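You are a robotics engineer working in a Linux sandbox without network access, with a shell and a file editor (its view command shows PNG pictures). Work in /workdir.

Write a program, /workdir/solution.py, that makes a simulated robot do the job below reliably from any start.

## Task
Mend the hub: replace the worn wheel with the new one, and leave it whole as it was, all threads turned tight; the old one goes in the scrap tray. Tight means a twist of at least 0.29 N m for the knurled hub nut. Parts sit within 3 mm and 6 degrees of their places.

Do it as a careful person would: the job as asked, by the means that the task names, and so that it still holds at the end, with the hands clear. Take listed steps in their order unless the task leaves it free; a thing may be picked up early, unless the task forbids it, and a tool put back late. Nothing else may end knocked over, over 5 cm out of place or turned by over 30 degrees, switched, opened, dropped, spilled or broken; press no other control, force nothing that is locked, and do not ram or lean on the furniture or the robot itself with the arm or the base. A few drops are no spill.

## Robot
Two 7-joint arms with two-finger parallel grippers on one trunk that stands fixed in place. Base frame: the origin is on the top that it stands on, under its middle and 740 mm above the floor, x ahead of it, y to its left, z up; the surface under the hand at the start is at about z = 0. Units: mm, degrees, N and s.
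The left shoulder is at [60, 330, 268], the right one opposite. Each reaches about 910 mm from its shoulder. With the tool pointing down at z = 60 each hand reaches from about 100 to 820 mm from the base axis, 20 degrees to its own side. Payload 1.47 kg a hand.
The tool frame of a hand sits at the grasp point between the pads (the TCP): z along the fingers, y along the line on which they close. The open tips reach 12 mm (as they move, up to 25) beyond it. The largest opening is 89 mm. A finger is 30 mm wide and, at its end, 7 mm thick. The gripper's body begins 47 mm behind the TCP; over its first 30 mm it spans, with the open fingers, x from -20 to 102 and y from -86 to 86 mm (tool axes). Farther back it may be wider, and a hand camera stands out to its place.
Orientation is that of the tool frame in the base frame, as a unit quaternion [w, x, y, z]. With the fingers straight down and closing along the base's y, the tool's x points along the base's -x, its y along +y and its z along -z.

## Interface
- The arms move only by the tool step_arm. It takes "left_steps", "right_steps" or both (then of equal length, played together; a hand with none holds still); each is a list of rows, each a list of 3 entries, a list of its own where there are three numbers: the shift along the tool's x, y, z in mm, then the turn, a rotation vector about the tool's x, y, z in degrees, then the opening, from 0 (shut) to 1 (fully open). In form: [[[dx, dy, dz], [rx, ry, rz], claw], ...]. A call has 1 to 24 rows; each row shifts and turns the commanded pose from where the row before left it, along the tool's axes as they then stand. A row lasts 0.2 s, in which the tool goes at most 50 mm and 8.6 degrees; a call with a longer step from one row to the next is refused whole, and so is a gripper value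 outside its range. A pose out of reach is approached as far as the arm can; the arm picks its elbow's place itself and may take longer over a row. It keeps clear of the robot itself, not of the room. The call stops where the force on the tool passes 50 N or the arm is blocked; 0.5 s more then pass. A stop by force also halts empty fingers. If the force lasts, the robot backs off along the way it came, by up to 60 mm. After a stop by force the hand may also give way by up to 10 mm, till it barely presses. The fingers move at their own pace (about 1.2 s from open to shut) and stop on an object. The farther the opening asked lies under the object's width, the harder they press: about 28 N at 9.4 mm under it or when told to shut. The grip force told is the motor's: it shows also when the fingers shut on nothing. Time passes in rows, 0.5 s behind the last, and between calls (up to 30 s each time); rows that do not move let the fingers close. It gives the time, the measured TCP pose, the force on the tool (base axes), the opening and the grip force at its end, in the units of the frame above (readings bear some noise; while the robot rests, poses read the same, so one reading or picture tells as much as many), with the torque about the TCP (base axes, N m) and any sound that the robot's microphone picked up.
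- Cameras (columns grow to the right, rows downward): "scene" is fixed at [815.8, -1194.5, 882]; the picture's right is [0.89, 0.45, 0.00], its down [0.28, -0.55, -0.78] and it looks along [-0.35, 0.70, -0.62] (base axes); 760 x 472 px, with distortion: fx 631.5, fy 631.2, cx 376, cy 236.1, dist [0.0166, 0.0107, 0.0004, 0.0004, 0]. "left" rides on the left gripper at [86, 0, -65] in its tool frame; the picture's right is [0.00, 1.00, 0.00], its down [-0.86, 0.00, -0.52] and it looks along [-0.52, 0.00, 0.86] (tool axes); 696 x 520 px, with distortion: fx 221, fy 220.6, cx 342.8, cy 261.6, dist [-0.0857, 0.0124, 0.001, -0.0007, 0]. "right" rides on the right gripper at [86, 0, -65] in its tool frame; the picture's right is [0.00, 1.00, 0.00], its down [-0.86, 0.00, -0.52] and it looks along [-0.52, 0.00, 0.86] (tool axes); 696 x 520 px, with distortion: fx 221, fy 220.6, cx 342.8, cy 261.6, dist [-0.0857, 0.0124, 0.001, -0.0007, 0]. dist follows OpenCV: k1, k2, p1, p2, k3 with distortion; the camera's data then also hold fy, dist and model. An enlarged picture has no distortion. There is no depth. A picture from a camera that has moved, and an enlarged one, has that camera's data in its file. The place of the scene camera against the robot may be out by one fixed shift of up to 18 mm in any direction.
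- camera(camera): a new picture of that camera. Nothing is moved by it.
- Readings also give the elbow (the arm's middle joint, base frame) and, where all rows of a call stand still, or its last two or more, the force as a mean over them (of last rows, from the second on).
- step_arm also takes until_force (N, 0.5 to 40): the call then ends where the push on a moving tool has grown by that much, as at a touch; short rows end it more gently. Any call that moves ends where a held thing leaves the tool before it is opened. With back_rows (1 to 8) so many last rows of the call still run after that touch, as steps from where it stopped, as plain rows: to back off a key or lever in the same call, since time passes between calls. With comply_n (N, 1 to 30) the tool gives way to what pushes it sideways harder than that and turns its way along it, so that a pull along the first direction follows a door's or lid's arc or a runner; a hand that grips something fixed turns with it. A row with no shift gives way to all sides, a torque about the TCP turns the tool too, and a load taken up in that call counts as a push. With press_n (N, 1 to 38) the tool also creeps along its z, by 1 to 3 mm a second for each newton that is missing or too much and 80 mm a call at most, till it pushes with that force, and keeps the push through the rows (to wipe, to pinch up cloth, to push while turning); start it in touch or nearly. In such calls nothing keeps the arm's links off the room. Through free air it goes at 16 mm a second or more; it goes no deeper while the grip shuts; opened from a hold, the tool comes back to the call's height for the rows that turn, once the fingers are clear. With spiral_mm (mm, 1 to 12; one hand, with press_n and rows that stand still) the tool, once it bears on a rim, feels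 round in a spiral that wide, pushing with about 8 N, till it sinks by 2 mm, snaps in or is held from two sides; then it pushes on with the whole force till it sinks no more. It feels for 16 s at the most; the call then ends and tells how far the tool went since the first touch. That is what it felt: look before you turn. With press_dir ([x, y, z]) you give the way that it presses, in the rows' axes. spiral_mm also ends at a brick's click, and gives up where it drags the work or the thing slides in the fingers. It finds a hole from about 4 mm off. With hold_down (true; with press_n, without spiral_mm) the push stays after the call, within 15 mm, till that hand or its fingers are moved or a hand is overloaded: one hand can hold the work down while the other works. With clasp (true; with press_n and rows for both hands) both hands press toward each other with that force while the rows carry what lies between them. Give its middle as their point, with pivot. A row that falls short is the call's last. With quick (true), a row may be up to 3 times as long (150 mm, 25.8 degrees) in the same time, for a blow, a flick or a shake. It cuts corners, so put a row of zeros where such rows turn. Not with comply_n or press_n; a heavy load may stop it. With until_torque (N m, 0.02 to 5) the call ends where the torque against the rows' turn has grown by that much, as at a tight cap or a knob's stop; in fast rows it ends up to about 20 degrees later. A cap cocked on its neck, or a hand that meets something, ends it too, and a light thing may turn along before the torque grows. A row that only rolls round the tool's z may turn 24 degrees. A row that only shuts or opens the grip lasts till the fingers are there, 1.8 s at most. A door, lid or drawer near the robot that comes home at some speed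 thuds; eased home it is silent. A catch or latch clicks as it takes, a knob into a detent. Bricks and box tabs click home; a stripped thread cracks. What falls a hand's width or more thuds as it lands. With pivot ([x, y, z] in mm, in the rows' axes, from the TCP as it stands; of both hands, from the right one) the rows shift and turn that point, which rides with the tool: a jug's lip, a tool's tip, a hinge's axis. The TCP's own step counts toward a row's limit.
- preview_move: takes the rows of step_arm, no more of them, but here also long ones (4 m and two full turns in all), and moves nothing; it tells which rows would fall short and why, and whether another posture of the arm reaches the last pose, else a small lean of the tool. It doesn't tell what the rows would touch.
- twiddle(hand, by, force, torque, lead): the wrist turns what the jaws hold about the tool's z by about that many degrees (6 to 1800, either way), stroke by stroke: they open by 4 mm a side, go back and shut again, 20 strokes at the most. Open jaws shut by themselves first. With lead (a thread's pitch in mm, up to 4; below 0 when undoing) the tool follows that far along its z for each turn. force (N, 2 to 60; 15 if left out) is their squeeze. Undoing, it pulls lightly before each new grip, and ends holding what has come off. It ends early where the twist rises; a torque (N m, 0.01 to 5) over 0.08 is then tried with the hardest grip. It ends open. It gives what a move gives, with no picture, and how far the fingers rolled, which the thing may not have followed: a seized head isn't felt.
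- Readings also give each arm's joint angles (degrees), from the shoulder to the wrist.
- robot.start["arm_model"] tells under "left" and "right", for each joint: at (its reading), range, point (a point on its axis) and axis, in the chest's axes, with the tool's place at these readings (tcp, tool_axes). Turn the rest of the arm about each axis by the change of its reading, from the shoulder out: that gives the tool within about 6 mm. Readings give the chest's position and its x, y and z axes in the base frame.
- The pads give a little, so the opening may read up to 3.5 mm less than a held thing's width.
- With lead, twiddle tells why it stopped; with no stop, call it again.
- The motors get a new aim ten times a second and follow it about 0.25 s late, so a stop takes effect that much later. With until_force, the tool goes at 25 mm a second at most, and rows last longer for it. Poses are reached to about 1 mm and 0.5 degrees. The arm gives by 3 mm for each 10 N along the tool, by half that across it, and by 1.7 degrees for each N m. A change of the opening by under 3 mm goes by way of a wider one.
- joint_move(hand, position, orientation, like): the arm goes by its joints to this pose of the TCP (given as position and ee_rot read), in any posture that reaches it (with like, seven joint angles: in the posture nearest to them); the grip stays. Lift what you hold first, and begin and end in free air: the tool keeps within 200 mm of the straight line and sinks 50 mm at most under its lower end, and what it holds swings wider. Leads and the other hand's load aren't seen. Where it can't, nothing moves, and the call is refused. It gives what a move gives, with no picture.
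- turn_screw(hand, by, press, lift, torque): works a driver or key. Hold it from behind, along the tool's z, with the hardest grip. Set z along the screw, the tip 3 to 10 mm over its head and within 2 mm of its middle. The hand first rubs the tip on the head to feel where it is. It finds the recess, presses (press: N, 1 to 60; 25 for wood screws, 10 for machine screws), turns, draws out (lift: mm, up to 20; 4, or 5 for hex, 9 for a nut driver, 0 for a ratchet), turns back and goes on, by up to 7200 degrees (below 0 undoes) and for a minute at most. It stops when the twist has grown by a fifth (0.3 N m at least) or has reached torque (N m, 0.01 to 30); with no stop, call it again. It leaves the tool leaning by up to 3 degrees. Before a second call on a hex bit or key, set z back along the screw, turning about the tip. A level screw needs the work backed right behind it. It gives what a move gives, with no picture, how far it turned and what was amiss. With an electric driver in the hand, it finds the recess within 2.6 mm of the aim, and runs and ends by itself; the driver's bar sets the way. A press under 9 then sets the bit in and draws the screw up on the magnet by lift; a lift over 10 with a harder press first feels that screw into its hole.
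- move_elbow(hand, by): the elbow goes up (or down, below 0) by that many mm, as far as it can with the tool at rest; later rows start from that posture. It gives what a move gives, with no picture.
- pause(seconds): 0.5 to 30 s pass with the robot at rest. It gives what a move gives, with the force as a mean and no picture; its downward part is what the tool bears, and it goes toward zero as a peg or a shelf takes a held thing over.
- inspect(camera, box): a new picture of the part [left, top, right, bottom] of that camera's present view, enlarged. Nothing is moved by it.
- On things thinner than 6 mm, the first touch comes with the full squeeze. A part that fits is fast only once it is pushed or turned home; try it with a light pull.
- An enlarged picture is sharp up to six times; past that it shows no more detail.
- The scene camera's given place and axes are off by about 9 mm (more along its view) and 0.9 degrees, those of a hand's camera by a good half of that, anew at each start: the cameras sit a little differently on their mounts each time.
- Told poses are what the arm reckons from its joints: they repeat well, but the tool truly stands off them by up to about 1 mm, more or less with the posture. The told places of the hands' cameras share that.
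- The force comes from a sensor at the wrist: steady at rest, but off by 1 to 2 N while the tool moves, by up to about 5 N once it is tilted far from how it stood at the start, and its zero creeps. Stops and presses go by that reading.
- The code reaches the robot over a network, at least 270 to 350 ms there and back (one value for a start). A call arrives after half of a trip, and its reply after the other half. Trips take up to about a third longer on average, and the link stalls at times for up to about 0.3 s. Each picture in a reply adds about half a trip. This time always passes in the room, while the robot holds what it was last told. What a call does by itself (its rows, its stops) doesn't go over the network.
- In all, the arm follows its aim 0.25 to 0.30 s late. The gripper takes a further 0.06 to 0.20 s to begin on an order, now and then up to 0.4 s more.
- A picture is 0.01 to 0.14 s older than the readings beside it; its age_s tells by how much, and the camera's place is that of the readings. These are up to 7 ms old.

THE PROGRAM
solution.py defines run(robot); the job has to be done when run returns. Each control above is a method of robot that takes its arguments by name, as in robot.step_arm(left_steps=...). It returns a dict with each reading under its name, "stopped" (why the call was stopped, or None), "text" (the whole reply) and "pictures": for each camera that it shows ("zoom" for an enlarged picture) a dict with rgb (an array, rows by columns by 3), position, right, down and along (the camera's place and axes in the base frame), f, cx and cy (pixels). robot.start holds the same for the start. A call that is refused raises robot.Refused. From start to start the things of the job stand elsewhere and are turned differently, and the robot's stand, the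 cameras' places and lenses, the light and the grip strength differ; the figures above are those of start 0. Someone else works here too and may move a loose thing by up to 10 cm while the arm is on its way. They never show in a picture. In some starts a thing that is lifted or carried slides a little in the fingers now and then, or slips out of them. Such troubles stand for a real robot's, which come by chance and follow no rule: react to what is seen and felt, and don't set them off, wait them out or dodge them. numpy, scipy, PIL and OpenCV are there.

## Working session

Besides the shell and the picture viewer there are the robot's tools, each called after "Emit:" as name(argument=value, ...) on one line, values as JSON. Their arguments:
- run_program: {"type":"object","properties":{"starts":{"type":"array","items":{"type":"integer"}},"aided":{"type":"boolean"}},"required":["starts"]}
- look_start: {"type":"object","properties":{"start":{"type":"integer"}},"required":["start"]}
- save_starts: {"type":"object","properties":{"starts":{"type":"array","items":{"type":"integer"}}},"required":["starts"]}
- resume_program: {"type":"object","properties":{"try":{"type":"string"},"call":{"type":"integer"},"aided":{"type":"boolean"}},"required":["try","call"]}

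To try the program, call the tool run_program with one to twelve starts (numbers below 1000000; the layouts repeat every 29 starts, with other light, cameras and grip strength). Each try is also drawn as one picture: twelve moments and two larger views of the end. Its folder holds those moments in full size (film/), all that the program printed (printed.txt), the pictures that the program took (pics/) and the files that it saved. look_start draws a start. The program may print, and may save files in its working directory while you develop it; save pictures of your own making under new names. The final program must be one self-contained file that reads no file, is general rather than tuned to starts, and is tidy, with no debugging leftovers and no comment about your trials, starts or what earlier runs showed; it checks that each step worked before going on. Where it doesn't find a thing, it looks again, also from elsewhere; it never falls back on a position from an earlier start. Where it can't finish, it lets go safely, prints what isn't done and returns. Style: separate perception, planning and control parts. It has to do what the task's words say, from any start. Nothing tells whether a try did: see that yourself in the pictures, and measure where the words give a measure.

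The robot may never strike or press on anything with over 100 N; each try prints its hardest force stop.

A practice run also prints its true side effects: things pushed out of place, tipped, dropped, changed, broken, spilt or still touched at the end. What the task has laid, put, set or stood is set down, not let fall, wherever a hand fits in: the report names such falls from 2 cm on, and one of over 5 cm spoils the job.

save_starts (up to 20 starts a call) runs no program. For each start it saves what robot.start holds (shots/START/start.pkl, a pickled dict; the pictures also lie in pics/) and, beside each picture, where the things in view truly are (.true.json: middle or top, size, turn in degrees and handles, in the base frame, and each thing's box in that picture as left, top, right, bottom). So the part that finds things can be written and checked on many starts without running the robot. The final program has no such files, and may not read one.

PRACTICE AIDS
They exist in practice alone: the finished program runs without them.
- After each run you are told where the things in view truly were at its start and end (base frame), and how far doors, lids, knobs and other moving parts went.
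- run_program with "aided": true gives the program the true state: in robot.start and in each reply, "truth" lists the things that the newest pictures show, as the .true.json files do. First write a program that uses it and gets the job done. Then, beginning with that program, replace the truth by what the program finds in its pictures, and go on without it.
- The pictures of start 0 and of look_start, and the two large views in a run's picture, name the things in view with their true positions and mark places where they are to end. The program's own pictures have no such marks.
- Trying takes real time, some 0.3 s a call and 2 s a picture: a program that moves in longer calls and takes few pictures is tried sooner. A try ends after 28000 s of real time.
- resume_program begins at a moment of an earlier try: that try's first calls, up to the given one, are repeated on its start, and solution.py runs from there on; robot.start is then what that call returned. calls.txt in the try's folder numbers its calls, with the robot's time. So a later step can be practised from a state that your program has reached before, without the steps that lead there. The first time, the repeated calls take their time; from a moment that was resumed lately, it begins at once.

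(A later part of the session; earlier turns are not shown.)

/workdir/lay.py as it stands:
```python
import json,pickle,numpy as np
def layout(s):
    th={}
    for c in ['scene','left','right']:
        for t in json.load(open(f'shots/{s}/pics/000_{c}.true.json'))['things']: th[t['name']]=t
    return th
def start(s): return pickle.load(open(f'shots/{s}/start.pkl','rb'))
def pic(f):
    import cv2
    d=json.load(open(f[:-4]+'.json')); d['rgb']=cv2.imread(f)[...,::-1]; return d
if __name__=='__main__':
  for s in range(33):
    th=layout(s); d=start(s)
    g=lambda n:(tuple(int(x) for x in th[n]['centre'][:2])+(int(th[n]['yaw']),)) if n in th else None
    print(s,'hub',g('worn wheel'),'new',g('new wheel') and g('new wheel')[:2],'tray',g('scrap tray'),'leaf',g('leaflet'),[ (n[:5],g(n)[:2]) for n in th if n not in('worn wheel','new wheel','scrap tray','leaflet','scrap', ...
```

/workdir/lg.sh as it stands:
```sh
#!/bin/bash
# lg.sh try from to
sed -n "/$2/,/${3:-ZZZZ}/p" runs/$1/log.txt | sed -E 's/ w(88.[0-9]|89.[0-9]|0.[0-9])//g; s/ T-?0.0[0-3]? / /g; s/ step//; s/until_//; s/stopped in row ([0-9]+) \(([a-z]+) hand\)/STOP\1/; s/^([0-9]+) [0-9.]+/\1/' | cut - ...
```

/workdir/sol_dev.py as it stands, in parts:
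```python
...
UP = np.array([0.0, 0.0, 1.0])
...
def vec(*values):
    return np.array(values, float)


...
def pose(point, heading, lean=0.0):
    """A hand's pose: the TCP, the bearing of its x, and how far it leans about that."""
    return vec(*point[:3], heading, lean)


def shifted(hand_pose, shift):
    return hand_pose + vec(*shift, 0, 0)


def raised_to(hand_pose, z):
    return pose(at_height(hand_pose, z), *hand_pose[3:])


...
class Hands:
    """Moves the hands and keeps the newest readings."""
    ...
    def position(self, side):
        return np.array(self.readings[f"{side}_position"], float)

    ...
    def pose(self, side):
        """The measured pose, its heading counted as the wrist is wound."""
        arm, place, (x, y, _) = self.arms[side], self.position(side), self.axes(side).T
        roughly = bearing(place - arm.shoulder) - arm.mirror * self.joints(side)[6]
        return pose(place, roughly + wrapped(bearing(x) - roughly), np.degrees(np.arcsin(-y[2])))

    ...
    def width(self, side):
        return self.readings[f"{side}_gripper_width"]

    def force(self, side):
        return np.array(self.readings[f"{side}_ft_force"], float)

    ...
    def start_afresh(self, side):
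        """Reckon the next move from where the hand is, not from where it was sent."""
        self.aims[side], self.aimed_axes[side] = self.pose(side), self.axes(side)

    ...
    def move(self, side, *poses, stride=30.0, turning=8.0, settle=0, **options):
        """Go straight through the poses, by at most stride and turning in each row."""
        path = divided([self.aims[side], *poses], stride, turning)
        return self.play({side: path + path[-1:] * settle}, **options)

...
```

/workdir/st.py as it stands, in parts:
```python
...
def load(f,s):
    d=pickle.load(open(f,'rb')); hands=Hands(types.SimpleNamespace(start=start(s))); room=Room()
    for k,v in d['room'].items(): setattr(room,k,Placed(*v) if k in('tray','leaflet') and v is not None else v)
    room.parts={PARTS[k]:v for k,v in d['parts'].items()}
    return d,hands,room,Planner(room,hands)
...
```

```bash
cd /workdir && ./lg.sh 020_start20 "^251" "" 170 | head -30; ls runs/020_start20/pics | tail -30; for s in 6 27 7 12 13; do ./lg.sh 020_start$s "put_on outer" "put_on hub" 150 | grep -B3 -E "'force': 8} STOP|'force': 8} $" | grep -vE "w6[0-9]|w7[0-9]|--|fit_|find_" ; done
```

```text
251 l[269.5 -325.7 172.8] h-105.6 F[-0.2 0. -0.1] 
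  -> fit_rings  [ 270.  -324.4    0.3] 1.00
  -> locate left keyed collar [ 270.1 -324.3    0. ]
253 l[270.1 -324. 172.8] h-105.6 F[-0.5 0. -0.3] 
254 l[270.3 -323.7 43.1] h-105.6 F[-0.3 -0.2 0. ] w62.1 
255 l[270.4 -324.2 25.4] h-105.6 F[-0.4 0. -0.1] w62.1 {'force': 8} 
256 l[270.2 -324.1 25.3] h-105.6 F[-0.4 0.1 -0.1] w42.3 
     truth keyed collar [269, -325, 132, -91, 0]
257 l[269.6 -323.7 151.7] h-105.7 F[-0.3 0. -1.3] w42.3 
     truth keyed collar [308, -202, 132, -50, 0]
258 l[307.1 -200. 152. ] h-64.9 F[-0.4 0.1 -0.9] w42.3 
  -> fit_rings  [ 308.4 -200.7  127.2] 1.00
  -> fit_tilt  -1.159766572174203
  -> find_mark  219.885439443623
     truth keyed collar [308, -202, 133, -46, 0]
260 l[307.4 -200.2 153.1] h-60.7 F[-0.3 -0.1 -1.3] w42.3 
  -> fit_rings  [ 308.6 -200.5  127.9] 0.99
  -> fit_tilt  -0.9798254292078523
  -> find_mark  223.92045045971216
     truth keyed collar [308, -202, 121, -46, 0]
262 l[307.4 -200.6 140.8] h-60.7 F[-0.1 -0.1 -1.1] w42.3 
     truth keyed collar [308, -202, 114, -46, 0]
263 l[307. -200.3 134.4] h-60.7 F[-1.1 0.1 -0.1] w42.3 {'force': 8} STOP10: the force on the tool changed by as much as was asked; the 
  !! put_on keyed collar the keyed collar doesn't go on to the spindle
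== let_go 
     truth keyed collar [308, -202, 132, -46, 0]
264 l[307.3 -199.6 152.4] h-60.7 F[-0.4 -0.2 -1.2] w42.3 
     truth keyed collar [270, -328, 25, -90, 0]
265 l[270.6 -325.9 44.6] h-105.2 F[-0.5 -0.1 -1.1] w42.3 
     truth keyed collar [270, -327, 12, -90, 0]
185_zoom.json
185_zoom.png
188_zoom.json
188_zoom.png
197_zoom.json
197_zoom.png
237_zoom.json
237_zoom.png
239_zoom.json
239_zoom.png
246_zoom.json
246_zoom.png
255_zoom.json
255_zoom.png
257_zoom.json
257_zoom.png
263_zoom.json
263_zoom.png
274_zoom.json
274_zoom.png
281_zoom.json
281_zoom.png
283_zoom.json
283_zoom.png
295_zoom.json
295_zoom.png
303_zoom.json
303_zoom.png
305_zoom.json
305_zoom.png
  -> locate left outer flange [186.5  10.3   0. ]
     truth outer flange [307, -201, 123, -49, 0]
206 l[306.3 -199.9 138.9] h-65.5 F[0.6 -0.1 -2. ] w56.4 
     truth outer flange [307, -201, 87, -49, 0]
207 l[306.1 -200.3 103. ] h-65.5 F[-0.3 -0.4 -2.1] w56.4 {'force': 8} 
208 l[306.4 -200.5 102.1] h-65.6 F[-0.6 0.2 1.5] w56.4 {'force': 8} 
  -> locate left keyed collar [290.6  10.9   0. ]
216 l[290. 9.6 172. ] h-65.1 F[0. -0.1 0.4] 
     truth keyed collar [307, -202, 121, -45, 0]
223 l[306.1 -201.1 142. ] h-64.6 F[0.1 0.2 -1.1] w43.2 
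     truth keyed collar [307, -202, 98, -45, 0]
224 l[306.7 -201.1 118.6] h-64.6 F[0.5 0.2 -0.1] w43.2 {'force': 8} 
  -> locate left outer flange [227.2  95.2   0. ]
     truth outer flange [224, -110, 123, -90, 0]
207 l[223.9 -108.8 138.2] h-69.4 F[0.4 0.1 -2.4] w57.2 
     truth outer flange [225, -110, 87, -90, 0]
208 l[224. -108.5 102.1] h-69.4 F[0.4 -0.1 -2.8] w57.2 {'force': 8} 
209 l[224.5 -109.1 101.2] h-69.4 F[0.4 1.2 1.8] w57.2 {'force': 8} 
  -> locate left keyed collar [291.3  54.3   0. ]
217 l[291. 54.2 171.6] h-69.5 F[0.4 -0.1 -0.1] 
     truth keyed collar [225, -109, 122, -89, 0]
224 l[224.4 -107.1 142.2] h-70.5 F[0.3 0.1 -0.8] w43.2 
     truth keyed collar [225, -110, 98, -89, 0]
225 l[224.2 -107.8 118.6] h-70.5 F[0.3 0. -0.6] w42.9 {'force': 8} 
  -> locate left outer flange [249.5 199.6   0. ]
  -> locate left outer flange [103.1 -10.    0. ]
     truth outer flange [238, -131, 123, -54, 0]
222 l[238.1 -130.4 145.4] h-68.7 F[-0.6 -0.7 -2.5] w56.0 
     truth outer flange [237, -131, 87, -54, 0]
223 l[237.3 -129.9 109.3] h-68.7 F[-0.5 -1.4 -2.6] w56.0 {'force': 8} 
224 l[237.4 -130.3 108.8] h-68.7 F[-1.6 0.5 1.8] T0.04 w56.0 {'force': 8} 
  -> locate left keyed collar [271.9 283.9   0. ]
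233 l[272.3 284. 171.8] h-68.7 F[-0.7 -0.7 -0.1] 
     truth keyed collar [237, -131, 120, -45, 0]
240 l[237.1 -129.7 141. ] h-68.5 F[-0.5 -0.5 -1. ] w43.5 
     truth keyed collar [237, -131, 98, -45, 0]
241 l[237.2 -130.2 118.6] h-68.5 F[-0.9 -0.7 1. ] w43.5 {'force': 8} 
  -> locate left outer flange [208.9 159.    0. ]
201 l[209.2 158.4 172.3] h20.9 F[0.2 0. 0. ] 
     truth outer flange [237, -131, 122, -46, 1]
208 l[236.8 -130.8 137.9] h-69.2 F[0.1 -0.1 -2.5] w57.7 
     truth outer flange [237, -131, 86, -46, 1]
209 l[237. -130.3 102.7] h-69.2 F[0.4 -0.4 -1.9] w57.7 {'force': 8} 
210 l[237.2 -130.8 102.4] h-69.1 F[-0.7 1.8 3.3] T0.04 w57.7 {'force': 8} 
  -> locate left keyed collar [ 102.9 -115.1    0. ]
     truth keyed collar [237, -130, 121, -45, 0]
225 l[237.4 -130.9 141.1] h-68.1 F[0.4 -0.4 -1.1] w43.7 
     truth keyed collar [237, -131, 98, -45, 0]
226 l[237.4 -131.6 118.1] h-68.1 F[-0.3 0.6 2.5] w43.7 {'force': 8} 
  -> locate left outer flange [ 457.5 -200.5    0. ]
201 l[456.8 -200.5 171.8] h-20.3 F[0.3 0.3 -0.3] 
     truth outer flange [307, -202, 123, -50, 0]
208 l[306.2 -199.7 139.4] h-65.3 F[0.5 0.2 -2.3] w56.0 
     truth outer flange [307, -201, 86, -50, 0]
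209 l[306.2 -199.3 102.3] h-65.3 F[1.1 -0.3 -2.2] w56.0 {'force': 8} 
210 l[306.4 -199.8 102. ] h-65.3 F[-0.3 2.3 3.1] T-0.06 w56.0 {'force': 8} 
  -> locate left keyed collar [ 143.7 -135.5    0. ]
219 l[144.1 -135.5 171.6] h-64.8 F[0.6 0.4 0.3] 
     truth keyed collar [307, -203, 122, -45, 0]
226 l[307.1 -201.8 142.1] h-63.6 F[0.6 0.1 -0.9] w43.1 
     truth keyed collar [308, -202, 99, -46, 1]
227 l[307.2 -201. 119. ] h-63.6 F[0.6 0.5 0.9] w42.8 {'force': 8} 
```

```bash
cd /workdir && python3 -c "
from PIL import Image
ims=[Image.open(f'runs/020_start20/pics/{n}_zoom.png').convert('RGB') for n in (255,263,283)]
H=560
ims=[i.resize((int(i.width*H/i.height),H)) for i in ims]
W=sum(i.width for i in ims); o=Image.new('RGB',(W,H)); x=0
for i in ims: o.paste(i,(x,0)); x+=i.width
o.save('my/m.png'); print(o.size)"
```

```text
(2259, 560)
```

View /workdir/my/m.png

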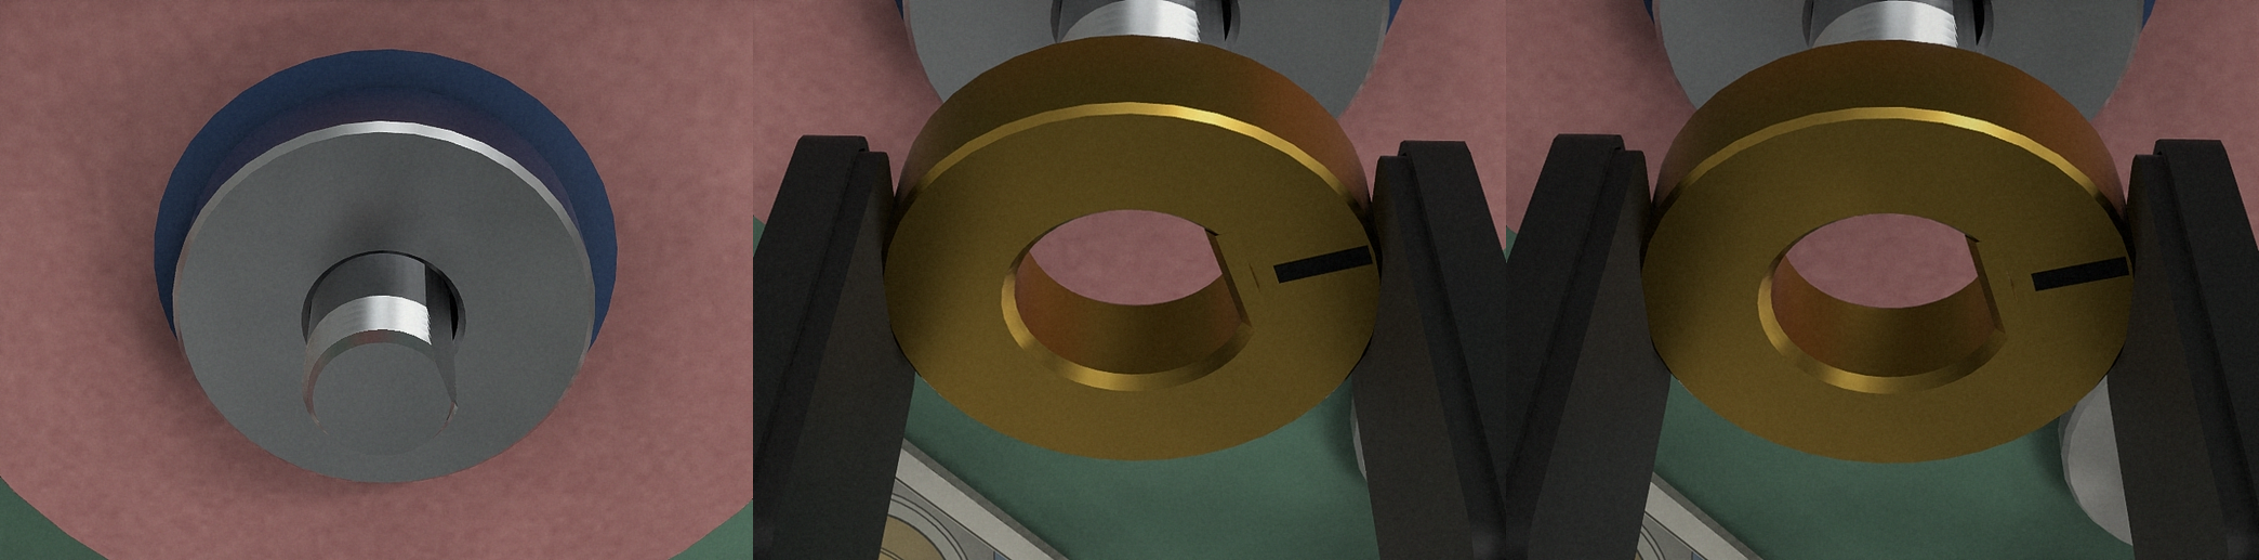

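```bash
cd /workdir && sed -n '258,266p' runs/020_start20/calls.txt | cut -c1-200; cat dev0.py | head -40; cat st.py; cat ed.py
```

```text
258 565.2 s step_arm
259 565.6 s inspect
260 567.5 s step_arm
261 567.9 s inspect
262 570.0 s step_arm
263 572.8 s step_arm
264 574.6 s step_arm
265 578.1 s step_arm
266 579.7 s step_arm
import numpy as np, cv2, pickle
from scipy.spatial.transform import Rotation as Rot
DOWN=np.diag([-1.,1,-1])
def rz(a): return Rot.from_euler('z',a,degrees=True).as_matrix()
def ry(a): return Rot.from_euler('y',a,degrees=True).as_matrix()
def rx(a): return Rot.from_euler('x',a,degrees=True).as_matrix()
def V(*a): return np.array(a,float)
class B:
    def __init__(s,robot):
        s.robot=robot; s.r=robot.start; s.cmd={h:s.pose(h) for h in('left','right')}; s.claw={h:1 for h in s.cmd}; s.n=0
    def pose(s,h):
        r=s.r;q=r[h+'_ee_rot']; return np.array(r[h+'_position']),Rot.from_quat(list(q[1:])+[q[0]]).as_matrix()
    def show(s,h,tag=''):
        r=s.r
        extra=[l for l in r['text'].split('\n') if not l.startswith(('left_','right_','chest','time','stopped')) and 'joints allow' not in l]
        print(tag,r['time'],h,r[h+'_position'],r[h+'_ee_rot'],'F',r[h+'_ft_force'],'T',r[h+'_wrist_torque'],'w',r[h+'_gripper_width'],r[h+'_grip_force'],r[h+'_joint angles'],(r['stopped'] or '')[:70],extra)
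        assert 'out of reach' not in r['text']
    def rows(s,h,p,M,claw,step=40,n=None):
        p0,M0=s.cmd[h]; rv=Rot.from_matrix(M0.T@M).as_rotvec(degrees=True)
        if n is None: n=int(max(np.linalg.norm(p-p0)/step,np.linalg.norm(rv)/8))+1
        rows=[];Mi=M0
        for i in range(n):
            rows.append([(Mi.T@(p-p0)/n).tolist(),(rv/n).tolist(),claw]); Mi=Mi@Rot.from_rotvec(rv/n,degrees=True).as_matrix()
        return rows
    def go(s,h,p=None,M=None,claw=None,step=40,hold=0,**kw):
        if p is None: p=s.cmd[h][0]
        if M is None: M=s.cmd[h][1]
        if claw is None: claw=s.claw[h]
        p=np.array(p,float)
        rows=s.rows(h,p,M,claw,step)+[[[0,0,0],[0,0,0],claw]]*hold; s.claw[h]=claw
        for i in range(0,len(rows),24):
            s.r=s.robot.step_arm(**{h+'_steps':rows[i:i+24]},**kw)
            if s.r['stopped']: break
        s.cmd[h]=s.pose(h) if s.r['stopped'] or 'press_n' in kw else (p,M)
        s.show(h,'go %s'%p.round(1))
    def call(s,name,h,**kw):
        s.r=getattr(s.robot,name)(hand=h,**kw); s.cmd[h]=s.pose(h); s.show(h,name)
    def cam(s,h):
        if h=='scene':
            c=s.scene; return c['position'],np.array([c['right'],c['down'],c['along']]),c
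from sol_dev import *
from lay import *
import pickle,types
np.set_printoptions(precision=1,suppress=True,linewidth=200)
PARTS={p.name:p for p in (*WHEELS,*SMALL_PARTS)}
def load(f,s):
    d=pickle.load(open(f,'rb')); hands=Hands(types.SimpleNamespace(start=start(s))); room=Room()
    for k,v in d['room'].items(): setattr(room,k,Placed(*v) if k in('tray','leaflet') and v is not None else v)
    room.parts={PARTS[k]:v for k,v in d['parts'].items()}
    return d,hands,room,Planner(room,hands)
def put(hands,pl,side,p):
    j=hands.arms[side].upright(p[None])[0][0]
    hands.readings.update({f'{side}_joint angles':j,f'{side}_position':p[:3],f'{side}_ee_rot':Rotation.from_matrix(tool_axes(p)).as_quat(scalar_first=True)}); hands.start_afresh(side)
def true_room(s):
    st=start(s);th=layout(s);hands=Hands(types.SimpleNamespace(start=st));room=Room();pl=Planner(room,hands)
    hub=room.hub=at_height(th['worn wheel']['centre'],0); n=direction(th['worn wheel']['yaw']+90.); room.wall=(n,n@hub+455)
    lf=th['leaflet']; room.leaflet=Placed(at_height(lf['centre'],0)-96.5*direction(lf['yaw']+90.),lf['yaw']+90.)
    room.tray=Placed(at_height(th['scrap']['top'],0),th['scrap']['yaw'])
    room.rest=at_height(th['new wheel']['centre'],0)
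    room.parts={p:room.seat_of(p) for p in (WORN_WHEEL,*SMALL_PARTS)}; room.parts[NEW_WHEEL]=at_height(room.rest,56)
    P=WORK_AREA.points(0.); a,b,_=room.tray.local(P)
    room.bench=1.*((room.gaps(P)>3)&((abs(a)>110)|(abs(b)>105))&(level_distance(P,vec(60,330))>65)&(level_distance(P,vec(60,-330))>65)&(P@n>n@hub-330))
    return hands,room,pl
def sub(f,a,b,c=1):
    f='src/'+f; s=open(f).read(); assert a in s,(f,a); open(f,'w').write(s.replace(a,b) if c==0 else s.replace(a,b,c))
def cut(f,a,b,new):
    f='src/'+f; s=open(f).read(); i=s.index(a); j=s.index(b,i) if b else len(s); open(f,'w').write(s[:i]+new+s[j:])
```

```bash
cd /workdir && cat > x1.py <<'EOF'

np.set_printoptions(precision=2, suppress=True, linewidth=220)
def run(robot):
    h = Hands(robot); s = "left"; h.claws[s] = 24/88.8
    top = h.pose(s)
    def show(tag): print(tag, h.position(s), h.force(s), np.array(h.readings[s+"_wrist_torque"]), h.width(s))
    for off in ((0,0),(1,0),(0,1)):
        h.move(s, shifted(top, (*off,0)), stride=3, settle=3); show("top")
        for k in range(16):
            h.move(s, shifted(h.aims[s], -1.5*UP), settle=3); show(k)
            if abs(h.force(s)).max() > 8: break
        print([(x["centre"], x.get("yaw"), x.get("tilt")) for x in robot.camera(camera="left")["truth"] if "collar" in x["name"]])
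        h.move(s, raised_to(h.aims[s], top[2]), stride=3)
EOF
cat sol_dev.py x1.py > solution.py
```

```text
(no output)
```

Emit:
resume_program(try="020_start20", call=262, aided=true)

```text
start 20: the program ran to its end; ended at 654 s after 49 calls; force stops 0; side effects: wh collar is still touched; picture: runs/021_start20/film.png
truly, at the start (base frame, mm): new wheel middle [131.0, -76.0, 63.0], turned -58.0 degrees; outer flange middle [308.0, -202.0, 86.0], turned -45.0 degrees; keyed collar middle [308.0, -202.0, 98.0], turned -45.0 degrees; knurled hub nut middle [308.0, -202.0, 113.0], turned -45.0 degrees; worn wheel middle [308.0, -202.0, 73.0], turned -45.0 degrees; scrap top [520.0, -474.0, 4.0], turned -75.0 degrees; leaflet middle [445.0, 35.0, 133.0], turned -27.0 degrees; scrap tray middle [520.0, -474.0, 13.0], turned -75.0 degrees; wheel rest middle [131.0, -76.0, 33.0], turned -58.0 degrees
truly, at the end (base frame, mm): new wheel middle [307.0, -201.0, 73.0], turned -67.0 degrees; outer flange middle [307.0, -201.0, 86.0], turned -46.0 degrees; keyed collar middle [308.0, -201.0, 121.0], turned -46.0 degrees; knurled hub nut middle [480.0, -220.0, 10.0], turned 70.0 degrees; worn wheel middle [510.0, -471.0, 11.0], turned -45.0 degrees; scrap top [521.0, -476.0, 4.0], turned -75.0 degrees; wheel rest middle [132.0, -76.0, 33.0], turned -58.0 degrees; leaflet middle [445.0, 35.0, 133.0], turned -27.0 degrees; scrap tray middle [521.0, -476.0, 13.0], turned -75.0 degrees
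8.0, -202.0, 108.0], -46.0, 1)]
top [ 308.3 -200.1  141.2] [-0.3  -0.12 -1.15] [-0.01 -0.04 -0.02] 42.3
0 [ 308.4 -200.   140.2] [-0.27 -0.12 -1.11] [ 0.03 -0.05 -0.03] 42.3
1 [ 308.5 -200.   138.7] [-0.24 -0.17 -1.11] [ 0.03 -0.05 -0.02] 42.3
2 [ 308.4 -200.1  137.3] [-0.35 -0.08 -1.21] [ 0.02 -0.01 -0.01] 42.3
3 [ 308.5 -200.3  136.9] [-0.21 -0.24  0.88] [-0.01 -0.06 -0.01] 42.3
4 [ 308.5 -200.3  136.9] [-0.77  1.03  3.88] [-0.02 -0.01 -0.02] 42.3
5 [ 308.9 -200.7  136.9] [-1.23  2.13  6.72] [ 0.01  0.02 -0.03] 42.3
6 [ 306.9 -200.3  130.1] [-2.15 -0.83 -0.92] [ 0.    0.   -0.02] 42.3
7 [ 306.9 -200.3  130. ] [-3.5   0.57  0.32] [ 0.03 -0.01 -0.02] 42.3
8 [ 307.  -200.2  128.7] [-3.96  1.36  1.23] [ 0.06 -0.01 -0.02] 42.3
9 [ 307.  -200.2  127.2] [-3.89  1.6   1.4 ] [ 0.04  0.01 -0.01] 42.3
10 [ 307.2 -200.3  125.7] [-3.9   1.69  1.33] [ 0.02  0.   -0.02] 42.3
11 [ 306.9 -200.4  123.7] [-3.7   1.05  0.62] [ 0.01  0.02 -0.03] 42.3
12 [ 307.  -200.3  122.9] [-3.7   1.27  0.91] [-0.01 -0.01 -0.02] 42.3
13 [ 307.3 -200.   120.7] [-3.33  0.34  0.06] [ 0.03  0.   -0.02] 42.3
14 [ 307.1 -200.3  119.7] [-3.38  0.47  0.24] [-0.01  0.   -0.02] 42.3
15 [ 307.1 -200.2  118.4] [-4.1   1.57  1.71] [-0.01 -0.06 -0.02] 42.3
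[([308.0, -202.0, 98.0], -46.0, 1)]
top [ 307.4 -199.5  141.5] [-0.46  0.11 -1.31] [-0.01 -0.08 -0.01] 42.3
0 [ 307.3 -199.5  139.9] [-0.45  0.1  -1.29] [-0.03 -0.05 -0.01] 42.3
1 [ 307.2 -199.4  138.7] [-0.57 -0.07 -1.23] [ 0.02 -0.08 -0.02] 42.3
2 [ 307.3 -199.5  137.2] [-0.4  -0.11 -1.23] [ 0.   -0.09 -0.02] 42.3
3 [ 307.2 -199.6  136.4] [-0.86 -0.88 -0.31] [ 0.   -0.08 -0.01] 42.3
4 [ 306.4 -199.6  133.4] [-1.66 -2.16 -1.16] [-0.03 -0.02 -0.02] 42.3
5 [ 306.4 -199.6  133.3] [-2.02 -2.19 -0.44] [-0.04 -0.06 -0.02] 42.3
6 [ 306.6 -199.7  130.9] [-2.14 -2.3  -0.55] [-0.02 -0.08 -0.02] 42.3
7 [ 306.4 -199.7  130.1] [-2.14 -2.15 -0.29] [-0.03 -0.01 -0.01] 42.3
8 [ 306.6 -199.8  129. ] [-2.12 -2.08 -0.19] [-0.03 -0.05 -0.02] 42.3
9 [ 306.5 -199.7  126.9] [-2.23 -2.15 -0.13] [ 0.   -0.07 -0.02] 42.3
10 [ 306.6 -199.6  125.9] [-2.17 -2.2  -0.18] [-0.03 -0.02 -0.02] 42.3
11 [ 306.4 -199.5  124. ] [-2.19 -2.22 -0.17] [-0.07 -0.04 -0.02] 42.3
12 [ 306.7 -199.5  122.7] [-2.21 -2.14 -0.09] [-0.04 -0.07 -0.01] 42.3
13 [ 306.5 -199.6  121.2] [-2.28 -2.12 -0.1 ] [-0.02 -0.07 -0.02] 42.3
14 [ 306.6 -199.6  119.7] [-2.4  -2.01 -0.18] [-0.01 -0.09 -0.01] 42.3
15 [ 306.6 -199.6  118.2] [-2.46 -1.66  0.35] [-0.06 -0.08 -0.01] 42.3
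[([308.0, -201.0, 98.0], -46.0, 0)]
```

```bash
cd /workdir && head -16 runs/021_start20/printed.txt; python3 -c "
import pickle,glob
for f in sorted(glob.glob('runs/020_start20/state2*.pkl'))[-2:]:
    d=pickle.load(open(f,'rb')); print(f,d['hub_by'],d['err'],d['flat'],d['mount'])"; ./lg.sh 020_start20 "take_off hub" "take_off keyed" 150
```

```text
top [ 307.5 -200.2  141. ] [-0.25 -0.07 -1.02] [ 0.03 -0.06 -0.02] 42.3
0 [ 307.3 -200.2  139.9] [-0.24 -0.04 -1.03] [ 0.01 -0.02 -0.02] 42.3
1 [ 307.5 -200.   138.2] [-0.22 -0.11 -1.15] [ 0.02 -0.06 -0.02] 42.3
2 [ 307.5 -200.3  136.9] [-0.28 -0.2  -1.21] [ 0.02 -0.06 -0.02] 42.3
3 [ 307.4 -200.4  136.1] [-0.55 -0.75 -0.35] [-0.03 -0.03 -0.02] 42.3
4 [ 307.1 -200.4  134.7] [-1.68  0.71  1.52] [ 0.03 -0.02 -0.01] 42.3
5 [ 307.1 -200.3  134.7] [-1.84  1.61  3.77] [ 0.07  0.02 -0.02] 42.3
6 [ 307.  -200.3  134.6] [-2.23  2.47  5.41] [ 0.12  0.04 -0.01] 42.3
7 [ 307.  -200.3  134.3] [-2.9   3.9   8.17] [ 0.17  0.02 -0.03] 42.3
[([308.0, -202.0, 108.0], -46.0, 1)]
top [ 308.3 -200.1  141.2] [-0.3  -0.12 -1.15] [-0.01 -0.04 -0.02] 42.3
0 [ 308.4 -200.   140.2] [-0.27 -0.12 -1.11] [ 0.03 -0.05 -0.03] 42.3
1 [ 308.5 -200.   138.7] [-0.24 -0.17 -1.11] [ 0.03 -0.05 -0.02] 42.3
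2 [ 308.4 -200.1  137.3] [-0.35 -0.08 -1.21] [ 0.02 -0.01 -0.01] 42.3
3 [ 308.5 -200.3  136.9] [-0.21 -0.24  0.88] [-0.01 -0.06 -0.01] 42.3
4 [ 308.5 -200.3  136.9] [-0.77  1.03  3.88] [-0.02 -0.01 -0.02] 42.3
runs/020_start20/state250.pkl {'right': array([ 306.70438918, -200.76512974,   66.        ]), 'left': array([ 307.47129138, -200.39997348,   66.        ])} {'hub nut': array([ 0.75836959, -0.82549831, -0.2979366 ]), 'keyed collar': array([ 0.62840035, -0.79524882, -0.49936161]), 'outer flange': array([ 0.42134212, -0.72367499, -0.43253162])} 224.11851038316894 {'left': array([ 0.94247701, -1.69838166,  6.93801066,  0.21645013, -0.50261709,
       -0.26993605]), 'right': array([ 1.14516953, -3.82967585,  5.74717354, -0.1361432 , -0.38892284,
        0.01427477])}
runs/020_start20/state263.pkl {'right': array([ 306.70438918, -200.76512974,   66.        ]), 'left': array([ 307.47129138, -200.39997348,   66.        ])} {'hub nut': array([ 0.75836959, -0.82549831, -0.2979366 ]), 'keyed collar': array([ 0.62840035, -0.79524882, -0.49936161]), 'outer flange': array([ 0.42134212, -0.72367499, -0.43253162])} 224.11851038316894 {'left': array([ 0.94247701, -1.69838166,  6.93801066,  0.21645013, -0.50261709,
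       -0.26993605]), 'right': array([ 1.14516953, -3.82967585,  5.74717354, -0.1361432 , -0.38892284,
        0.01427477])}
== take_off hub nut
33 join l[307.1 -200.4 173.3] h-64.8 F[0. 0.1 0.4] 
  -> fit_rings  [ 307.8 -199.2  101.5] 0.83
  -> locate left hub nut [ 308.2 -200.3  103. ]
35 l[308.1 -199.8 154.2] h-65.1 F[0.1 0.3 -0.1] w66.0 
36 l[307.7 -200.1 127. ] h-65.0 F[0.2 0. -0.2] w66.0 {'force': 8} 
37 l[307.3 -200.8 127.6] h-65.1 F[-0.8 -0.1 0.1] T-0.08 w47.1 
  -> fit_rings  [ 308.5 -200.7  103.3] 0.93
  -> stroke left [-240.1  104.9]
39 l[307.9 -200.4 127.4] h-65.0 F[-0.7 -0.2 0. ] w62.4 
40 l[307.4 -200.7 127. ] h119.6 F[-0.2 0.1 -0.1] w62.4 
41 l[307.1 -200.8 127.1] h119.6 F[-0.5 -0.3 0.2] w46.5 
     truth knurled hub nut [308, -202, 114, -60, 0]
42 l[307.3 -200.5 128.3] h104.7 F[-2.3 0.6 -0.1] T-0.06 w46.5 
43 l[307.3 -200.6 128.3] h104.5 F[0.5 -4.1 -8.2] T-0.05 w46.5 
44 l[307.3 -200.6 128.3] h104.5 F[-1.2 0.4 -1.6] T0.04 w46.5 
45 l[307.5 -200.5 128.6] h104.5 F[-0.3 0. -0.9] w61.5 
46 l[307.5 -200.4 128.7] h119.8 F[-0.1 -0.2 0.1] w61.5 
47 l[307. -200.6 128.8] h119.9 F[-0.7 -0.3 0.2] w48.0 
     truth knurled hub nut [308, -202, 115, -75, 0]
48 l[307.5 -200.5 130.1] h105.0 F[-2.8 0.1 -0.1] w48.0 
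49 l[307.5 -200.5 130.2] h105.0 F[0.8 -4.8 -7.5] w48.0 
50 l[307.5 -200.6 130.2] h105.0 F[-1.6 0.1 0. ] w48.0 
51 l[308. -200.4 130.3] h105.0 F[-0.4 0.1 -0.1] w62.1 
52 l[307.7 -200.3 130.4] h119.8 F[-0.1 -0.1 0. ] w62.1 
53 l[307.3 -200.7 130.6] h119.9 F[-0.7 -0.3 0.1] w46.5 
     truth knurled hub nut [308, -202, 117, -91, 0]
54 l[307.5 -200.6 132.2] h104.7 F[-1.9 -0.4 0.1] w46.5 
55 l[307.5 -200.6 132.2] h104.7 F[1.4 -4.8 -7.8] T0.04 w46.5 
56 l[307.5 -200.6 132.2] h104.6 F[-1. -0.2 -0.3] w46.5 
57 l[307.5 -200.6 132.2] h104.6 F[-0.3 0. -0.2] w61.5 
58 l[307.6 -200.6 132.3] h119.9 F[0.1 0.1 0. ] w61.5 
59 l[307.3 -200.9 132.6] h119.4 F[-0.5 -0.1 0.3] w48.0 
     truth knurled hub nut [308, -202, 118, -105, 0]
60 l[307.4 -200.8 134. ] h104.8 F[-1.6 0. 0.4] w48.0 
61 l[307.4 -200.8 134. ] h104.8 F[1.6 -4.8 -7.5] T0.04 w48.0 
62 l[307.4 -200.8 134. ] h104.8 F[-0.9 -0.3 -0.1] T0.04 w48.0 
63 l[307.4 -200.8 134. ] h104.8 F[-0.2 0. -0.1] w62.1 
64 l[307.3 -200.5 133.5] h119.9 F[-0.1 -0.1 -0.2] w62.1 
65 l[307.1 -200.7 133.6] h119.5 F[-0.4 -0.3 0.1] w46.5 
     truth knurled hub nut [308, -201, 120, -120, 0]
66 l[308. -200.3 135. ] h104.7 F[-0.7 -0.7 -0.4] w46.5 
     truth knurled hub nut [308, -201, 124, -120, 0]
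67 l[307.4 -200.1 139.5] h104.5 F[-0.2 -0.1 -1.9] w46.5 
     truth knurled hub nut [308, -201, 136, -120, 0]
68 l[307.4 -200.2 151.7] h104.5 F[-0.2 -0.1 -1.8] w46.5 
     truth knurled hub nut [307, -201, 137, 70, 0]
69 l[307.1 -201.3 152.5] h-65.1 F[0.4 0.2 -1.9] w46.5 
     truth knurled hub nut [479, -220, 27, 70, 0]
70 l[479.6 -219.6 42.4] h-65.3 F[-0.4 0.3 -1.8] w46.5 
     truth knurled hub nut [480, -220, 15, 70, 0]
71 l[480. -220.3 30.7] h-65.3 F[0. 0. -1.7] w46.5 {'force': 10} 
     truth knurled hub nut [480, -220, 10, 70, 0]
72 l[480. -220.3 25.1] h-65.3 F[-0.2 0.1 -1.6] w46.5 {'force': 4.0} STOP6: the force on the tool changed by as much as was asked; the c
73 l[479.8 -220.1 24.9] h-65.3 F[-0.2 0. 0. ] w61.5 
74 l[478.4 -219.1 171.4] h-65.3 F[-0.2 0.1 -0.6] w61.5 
75 l[478.5 -219.3 171.9] h-65.3 F[-0.1 0. -0.1] 
== take_off keyed collar
```

```bash
cd /workdir && cat > x1.py <<'EOF'

np.set_printoptions(precision=1, suppress=True, linewidth=220)
def run(robot):
    h = Hands(robot); s = "left"; h.claws[s] = 24/88.8
    top = h.pose(s); top[:2] = 306.3, -200.0
    def show(tag):
        t=[(x["centre"], x.get("yaw"), x.get("tilt")) for x in robot.inspect(camera="left", box=[250,200,450,400])["truth"] if "collar" in x["name"]]
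        extra = [l[:230] for l in h.readings["text"].split("\n") if l and not l.startswith(("left_", "right_", "chest", "time", "head pan", "hardest press", "stops so far")) and "joints allow" not in l]
        print(tag, h.readings["time"], h.pose(s), h.force(s), t, extra)
    for off in ((1.2,0,0),(2.2,0,0),(0,2,0),(-2,0,0),(0,-2,0),(3,0,0),(0,0,5),(0,0,-10)):
        h.move(s, top+vec(*off[:2],0,off[2],0), stride=3, settle=3)
        t0=h.readings["time"]
        h.move(s, raised_to(h.aims[s],116.5), stride=1.5, comply_n=1, until_force=15); show((off,t0))
        h.start_afresh(s)
        h.move(s, raised_to(h.aims[s], top[2]), stride=3)
EOF
cat sol_dev.py x1.py > solution.py
```

```text
(no output)
```

Emit:
resume_program(try="020_start20", call=262, aided=true)

```text
start 20: the program ran to its end; ended at 639 s after 32 calls; force stops 0; side effects: wh collar is still touched; picture: runs/022_start20/film.png
truly, at the start (base frame, mm): new wheel middle [131.0, -76.0, 63.0], turned -58.0 degrees; outer flange middle [308.0, -202.0, 86.0], turned -45.0 degrees; keyed collar middle [308.0, -202.0, 98.0], turned -45.0 degrees; knurled hub nut middle [308.0, -202.0, 113.0], turned -45.0 degrees; worn wheel middle [308.0, -202.0, 73.0], turned -45.0 degrees; scrap top [520.0, -474.0, 4.0], turned -75.0 degrees; leaflet middle [445.0, 35.0, 133.0], turned -27.0 degrees; scrap tray middle [520.0, -474.0, 13.0], turned -75.0 degrees; wheel rest middle [131.0, -76.0, 33.0], turned -58.0 degrees
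truly, at the end (base frame, mm): new wheel middle [307.0, -201.0, 73.0], turned -67.0 degrees; outer flange middle [307.0, -201.0, 86.0], turned -46.0 degrees; keyed collar middle [307.0, -201.0, 118.0], turned -56.0 degrees; knurled hub nut middle [480.0, -220.0, 10.0], turned 70.0 degrees; worn wheel middle [510.0, -471.0, 11.0], turned -45.0 degrees; scrap top [521.0, -476.0, 4.0], turned -75.0 degrees; wheel rest middle [132.0, -76.0, 33.0], turned -58.0 degrees; leaflet middle [445.0, 35.0, 133.0], turned -27.0 degrees; scrap tray middle [521.0, -476.0, 13.0], turned -75.0 degrees
((1.2, 0, 0), 571.8) 576.1 [ 306.7 -199.9  118.4  -60.7   -0. ] [-0.3 -0.2  0.2] [([308.0, -202.0, 98.0], -46.0, 0)] []
((2.2, 0, 0), 581.0) 584.1 [ 309.2 -200.3  136.6  -60.8   -0.3] [-0.5  0.4  0.6] [([310.0, -202.0, 117.0], -46.0, 1)] ["stopped in row 11 (left hand): the force on the tool changed by as much as was asked; the commanded pose now lies on the row's line, as far along as the tool got"]
((0, 2, 0), 587.9) 592.3 [ 306.5 -200.   118.3  -60.8    0.1] [-0.6  0.7  1.6] [([307.0, -202.0, 98.0], -46.0, 0)] []
((-2, 0, 0), 597.3) 601.6 [ 306.5 -200.   118.2  -60.3    0.2] [-0.7  1.4  2.6] [([307.0, -202.0, 98.0], -45.0, 0)] []
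((0, -2, 0), 606.4) 610.8 [ 306.4 -200.1  118.3  -60.8    0.1] [-1.1  0.   4.9] [([307.0, -202.0, 98.0], -46.0, 1)] []
((3, 0, 0), 615.6) 618.4 [ 310.1 -200.6  136.5  -60.9   -0.1] [-0.4  0.5 -0.1] [([311.0, -202.0, 117.0], -46.0, 1)] ["stopped in row 10 (left hand): the force on the tool changed by as much as was asked; the commanded pose now lies on the row's line, as far along as the tool got"]
((0, 0, 5), 622.3) 626.7 [ 306.6 -200.3  118.4  -55.9   -0.2] [-1.   0.9  1.5] [([308.0, -202.0, 98.0], -41.0, 1)] []
((0, 0, -10), 631.8) 636.1 [ 306.8 -200.2  118.2  -70.5    0.1] [-1.2  1.5  2.6] [([307.0, -202.0, 98.0], -56.0, 1)] []
```

```bash
cd /workdir && grep -n -B3 -A1 "truth knurled hub nut \[17" runs/020_start6/log.txt | cut -c1-170; ./lg.sh 020_start7 "put_on outer" "put_on keyed" 170
```

```text
142-111 218.7 step l[291.5 -112.1 153.5] h-170.2 F[0.4 0. 0.1] T-0.02 w0.0 r[319.9 -277.1 138.5] h-80.2 F[0.2 -0.1 0.3] T-0.02 w88.8 
143-  -> fit_rings  [ 306.3 -200.5   65.7] 0.91
144-113 221.2 step l[291.3 -109. 114.9] h-170.2 F[0.5 -0. 0.1] T-0.02 w0.0 r[320.5 -279.9 100.6] h-80.2 F[0.3 -0. 0. ] T-0.01 w88.8 
145:     truth knurled hub nut [173, -320, 10, -1, 0]
146-114 223.9 step l[290.7 -108.8 93.7] h-170.2 F[0.2 -0.5 -0.1] T-0.01 w0.0 r[320.7 -279.9 78.1] h-80.2 F[0.1 -0.2 0.3] T0.0 w88.8 {'until_force': 8} 
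== put_on outer flange
199 join l[224.8 160.3 219.6] h9.4 F[-0.8 -0.7 0.1] 
200 join l[249.2 200.4 172.1] h21.1 F[-0.6 -0.6 0.4] 
  -> fit_rings  [249.8 199.8   0.9] 0.81
  -> locate left outer flange [249.5 199.6   0. ]
202 l[249.1 199.4 45.2] h21.1 F[-0.3 -0.8 0.1] w76.0 
203 l[249. 199.5 23. ] h21.1 F[-0.6 -0.7 0.3] w76.0 {'force': 8} 
204 l[249.1 199.5 23.2] h21.1 F[-0.4 -0.8 0.6] w57.6 
     truth outer flange [250, 200, 134, 45, 0]
205 l[249.7 199.6 149.8] h21.1 F[-0.6 -0.7 -2.6] w57.6 
     truth outer flange [237, -131, 132, -52, 0]
206 l[237.3 -130.6 149.2] h-68.8 F[-0.6 -0.7 -2.4] w56.3 
  -> fit_rings  [ 238.4 -131.3  125.8] 0.90
  -> fit_tilt  -3.0624968728767827
  !! put_on outer flange the outer flange has slid askew in the fingers
== let_go 
208 l[237.2 -131.1 150.8] h-68.8 F[-0.6 -0.9 -2.7] w56.3 
     truth outer flange [103, -10, 21, 36, 0]
209 l[102. -10.5 40.5] h20.8 F[-0.8 -0.7 -2.4] w56.0 
     truth outer flange [103, -10, 9, 36, 0]
210 l[102. -10.1 28.1] h20.8 F[-0.7 -0.7 -2.6] w56.0 {'force': 10} 
     truth outer flange [103, -10, 7, 36, 0]
211 l[102.3 -10.4 26.7] h20.8 F[-0.9 -0.9 -2.4] w56.0 {'force': 4.0} STOP4: the force on the tool changed by as much as was asked; the c
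212 l[102.4 -10.5 26.8] h20.8 F[-0.7 -1. 0. ] w71.5 
213 l[102.5 -10.3 171.7] h20.8 F[-0.7 -1. -0.1] w71.5 
214 l[102.6 -10.4 171.5] h20.8 F[-0.7 -0.9 -0.1] 
== put_on outer flange
  -> fit_rings  [103.2 -10.    0.3] 0.96
  -> locate left outer flange [103.1 -10.    0. ]
216 l[102.8 -10.3 45.4] h20.8 F[-0.6 -1. 0. ] w75.5 
217 l[102.7 -10.5 23.3] h20.9 F[-0.7 -0.9 0.1] w75.5 {'force': 8} 
218 l[102.6 -10.4 23.3] h20.9 F[-0.7 -0.8 0.2] w56.0 
     truth outer flange [103, -9, 134, 36, 0]
219 l[102.8 -9.4 149.8] h20.9 F[-0.6 -0.9 -2.6] w56.0 
     truth outer flange [238, -131, 127, -54, 0]
220 l[237.7 -130.1 149.5] h-68.7 F[-0.6 -0.7 -2.5] w56.0 
  -> fit_rings  [ 238.5 -130.5  120.6] 0.93
  -> fit_tilt  -0.7790209471693457
     truth outer flange [238, -131, 123, -54, 0]
222 l[238.1 -130.4 145.4] h-68.7 F[-0.6 -0.7 -2.5] w56.0 
     truth outer flange [237, -131, 87, -54, 0]
223 l[237.3 -129.9 109.3] h-68.7 F[-0.5 -1.4 -2.6] w56.0 {'force': 8} 
224 l[237.4 -130.3 108.8] h-68.7 F[-1.6 0.5 1.8] T0.04 w56.0 {'force': 8} 
225 l[237.3 -130. 108.8] h-68.7 F[-0.7 -0.8 -0.3] w71.5 
226 l[237.2 -129.9 170.4] h-68.7 F[-0.6 -0.8 -0.1] w71.5 
227 l[237.2 -130.1 170.2] h-68.7 F[-0.7 -0.7 -0.1] 
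228 join l[237.8 -130.5 172. ] h-29.0 F[-0.6 -0.9 -0.1] 
  -> fit_rings  [ 237.8 -129.9   79.2] 0.96
  -> locate left outer flange [ 237.6 -129.8   79. ]
== put_on keyed collar
```

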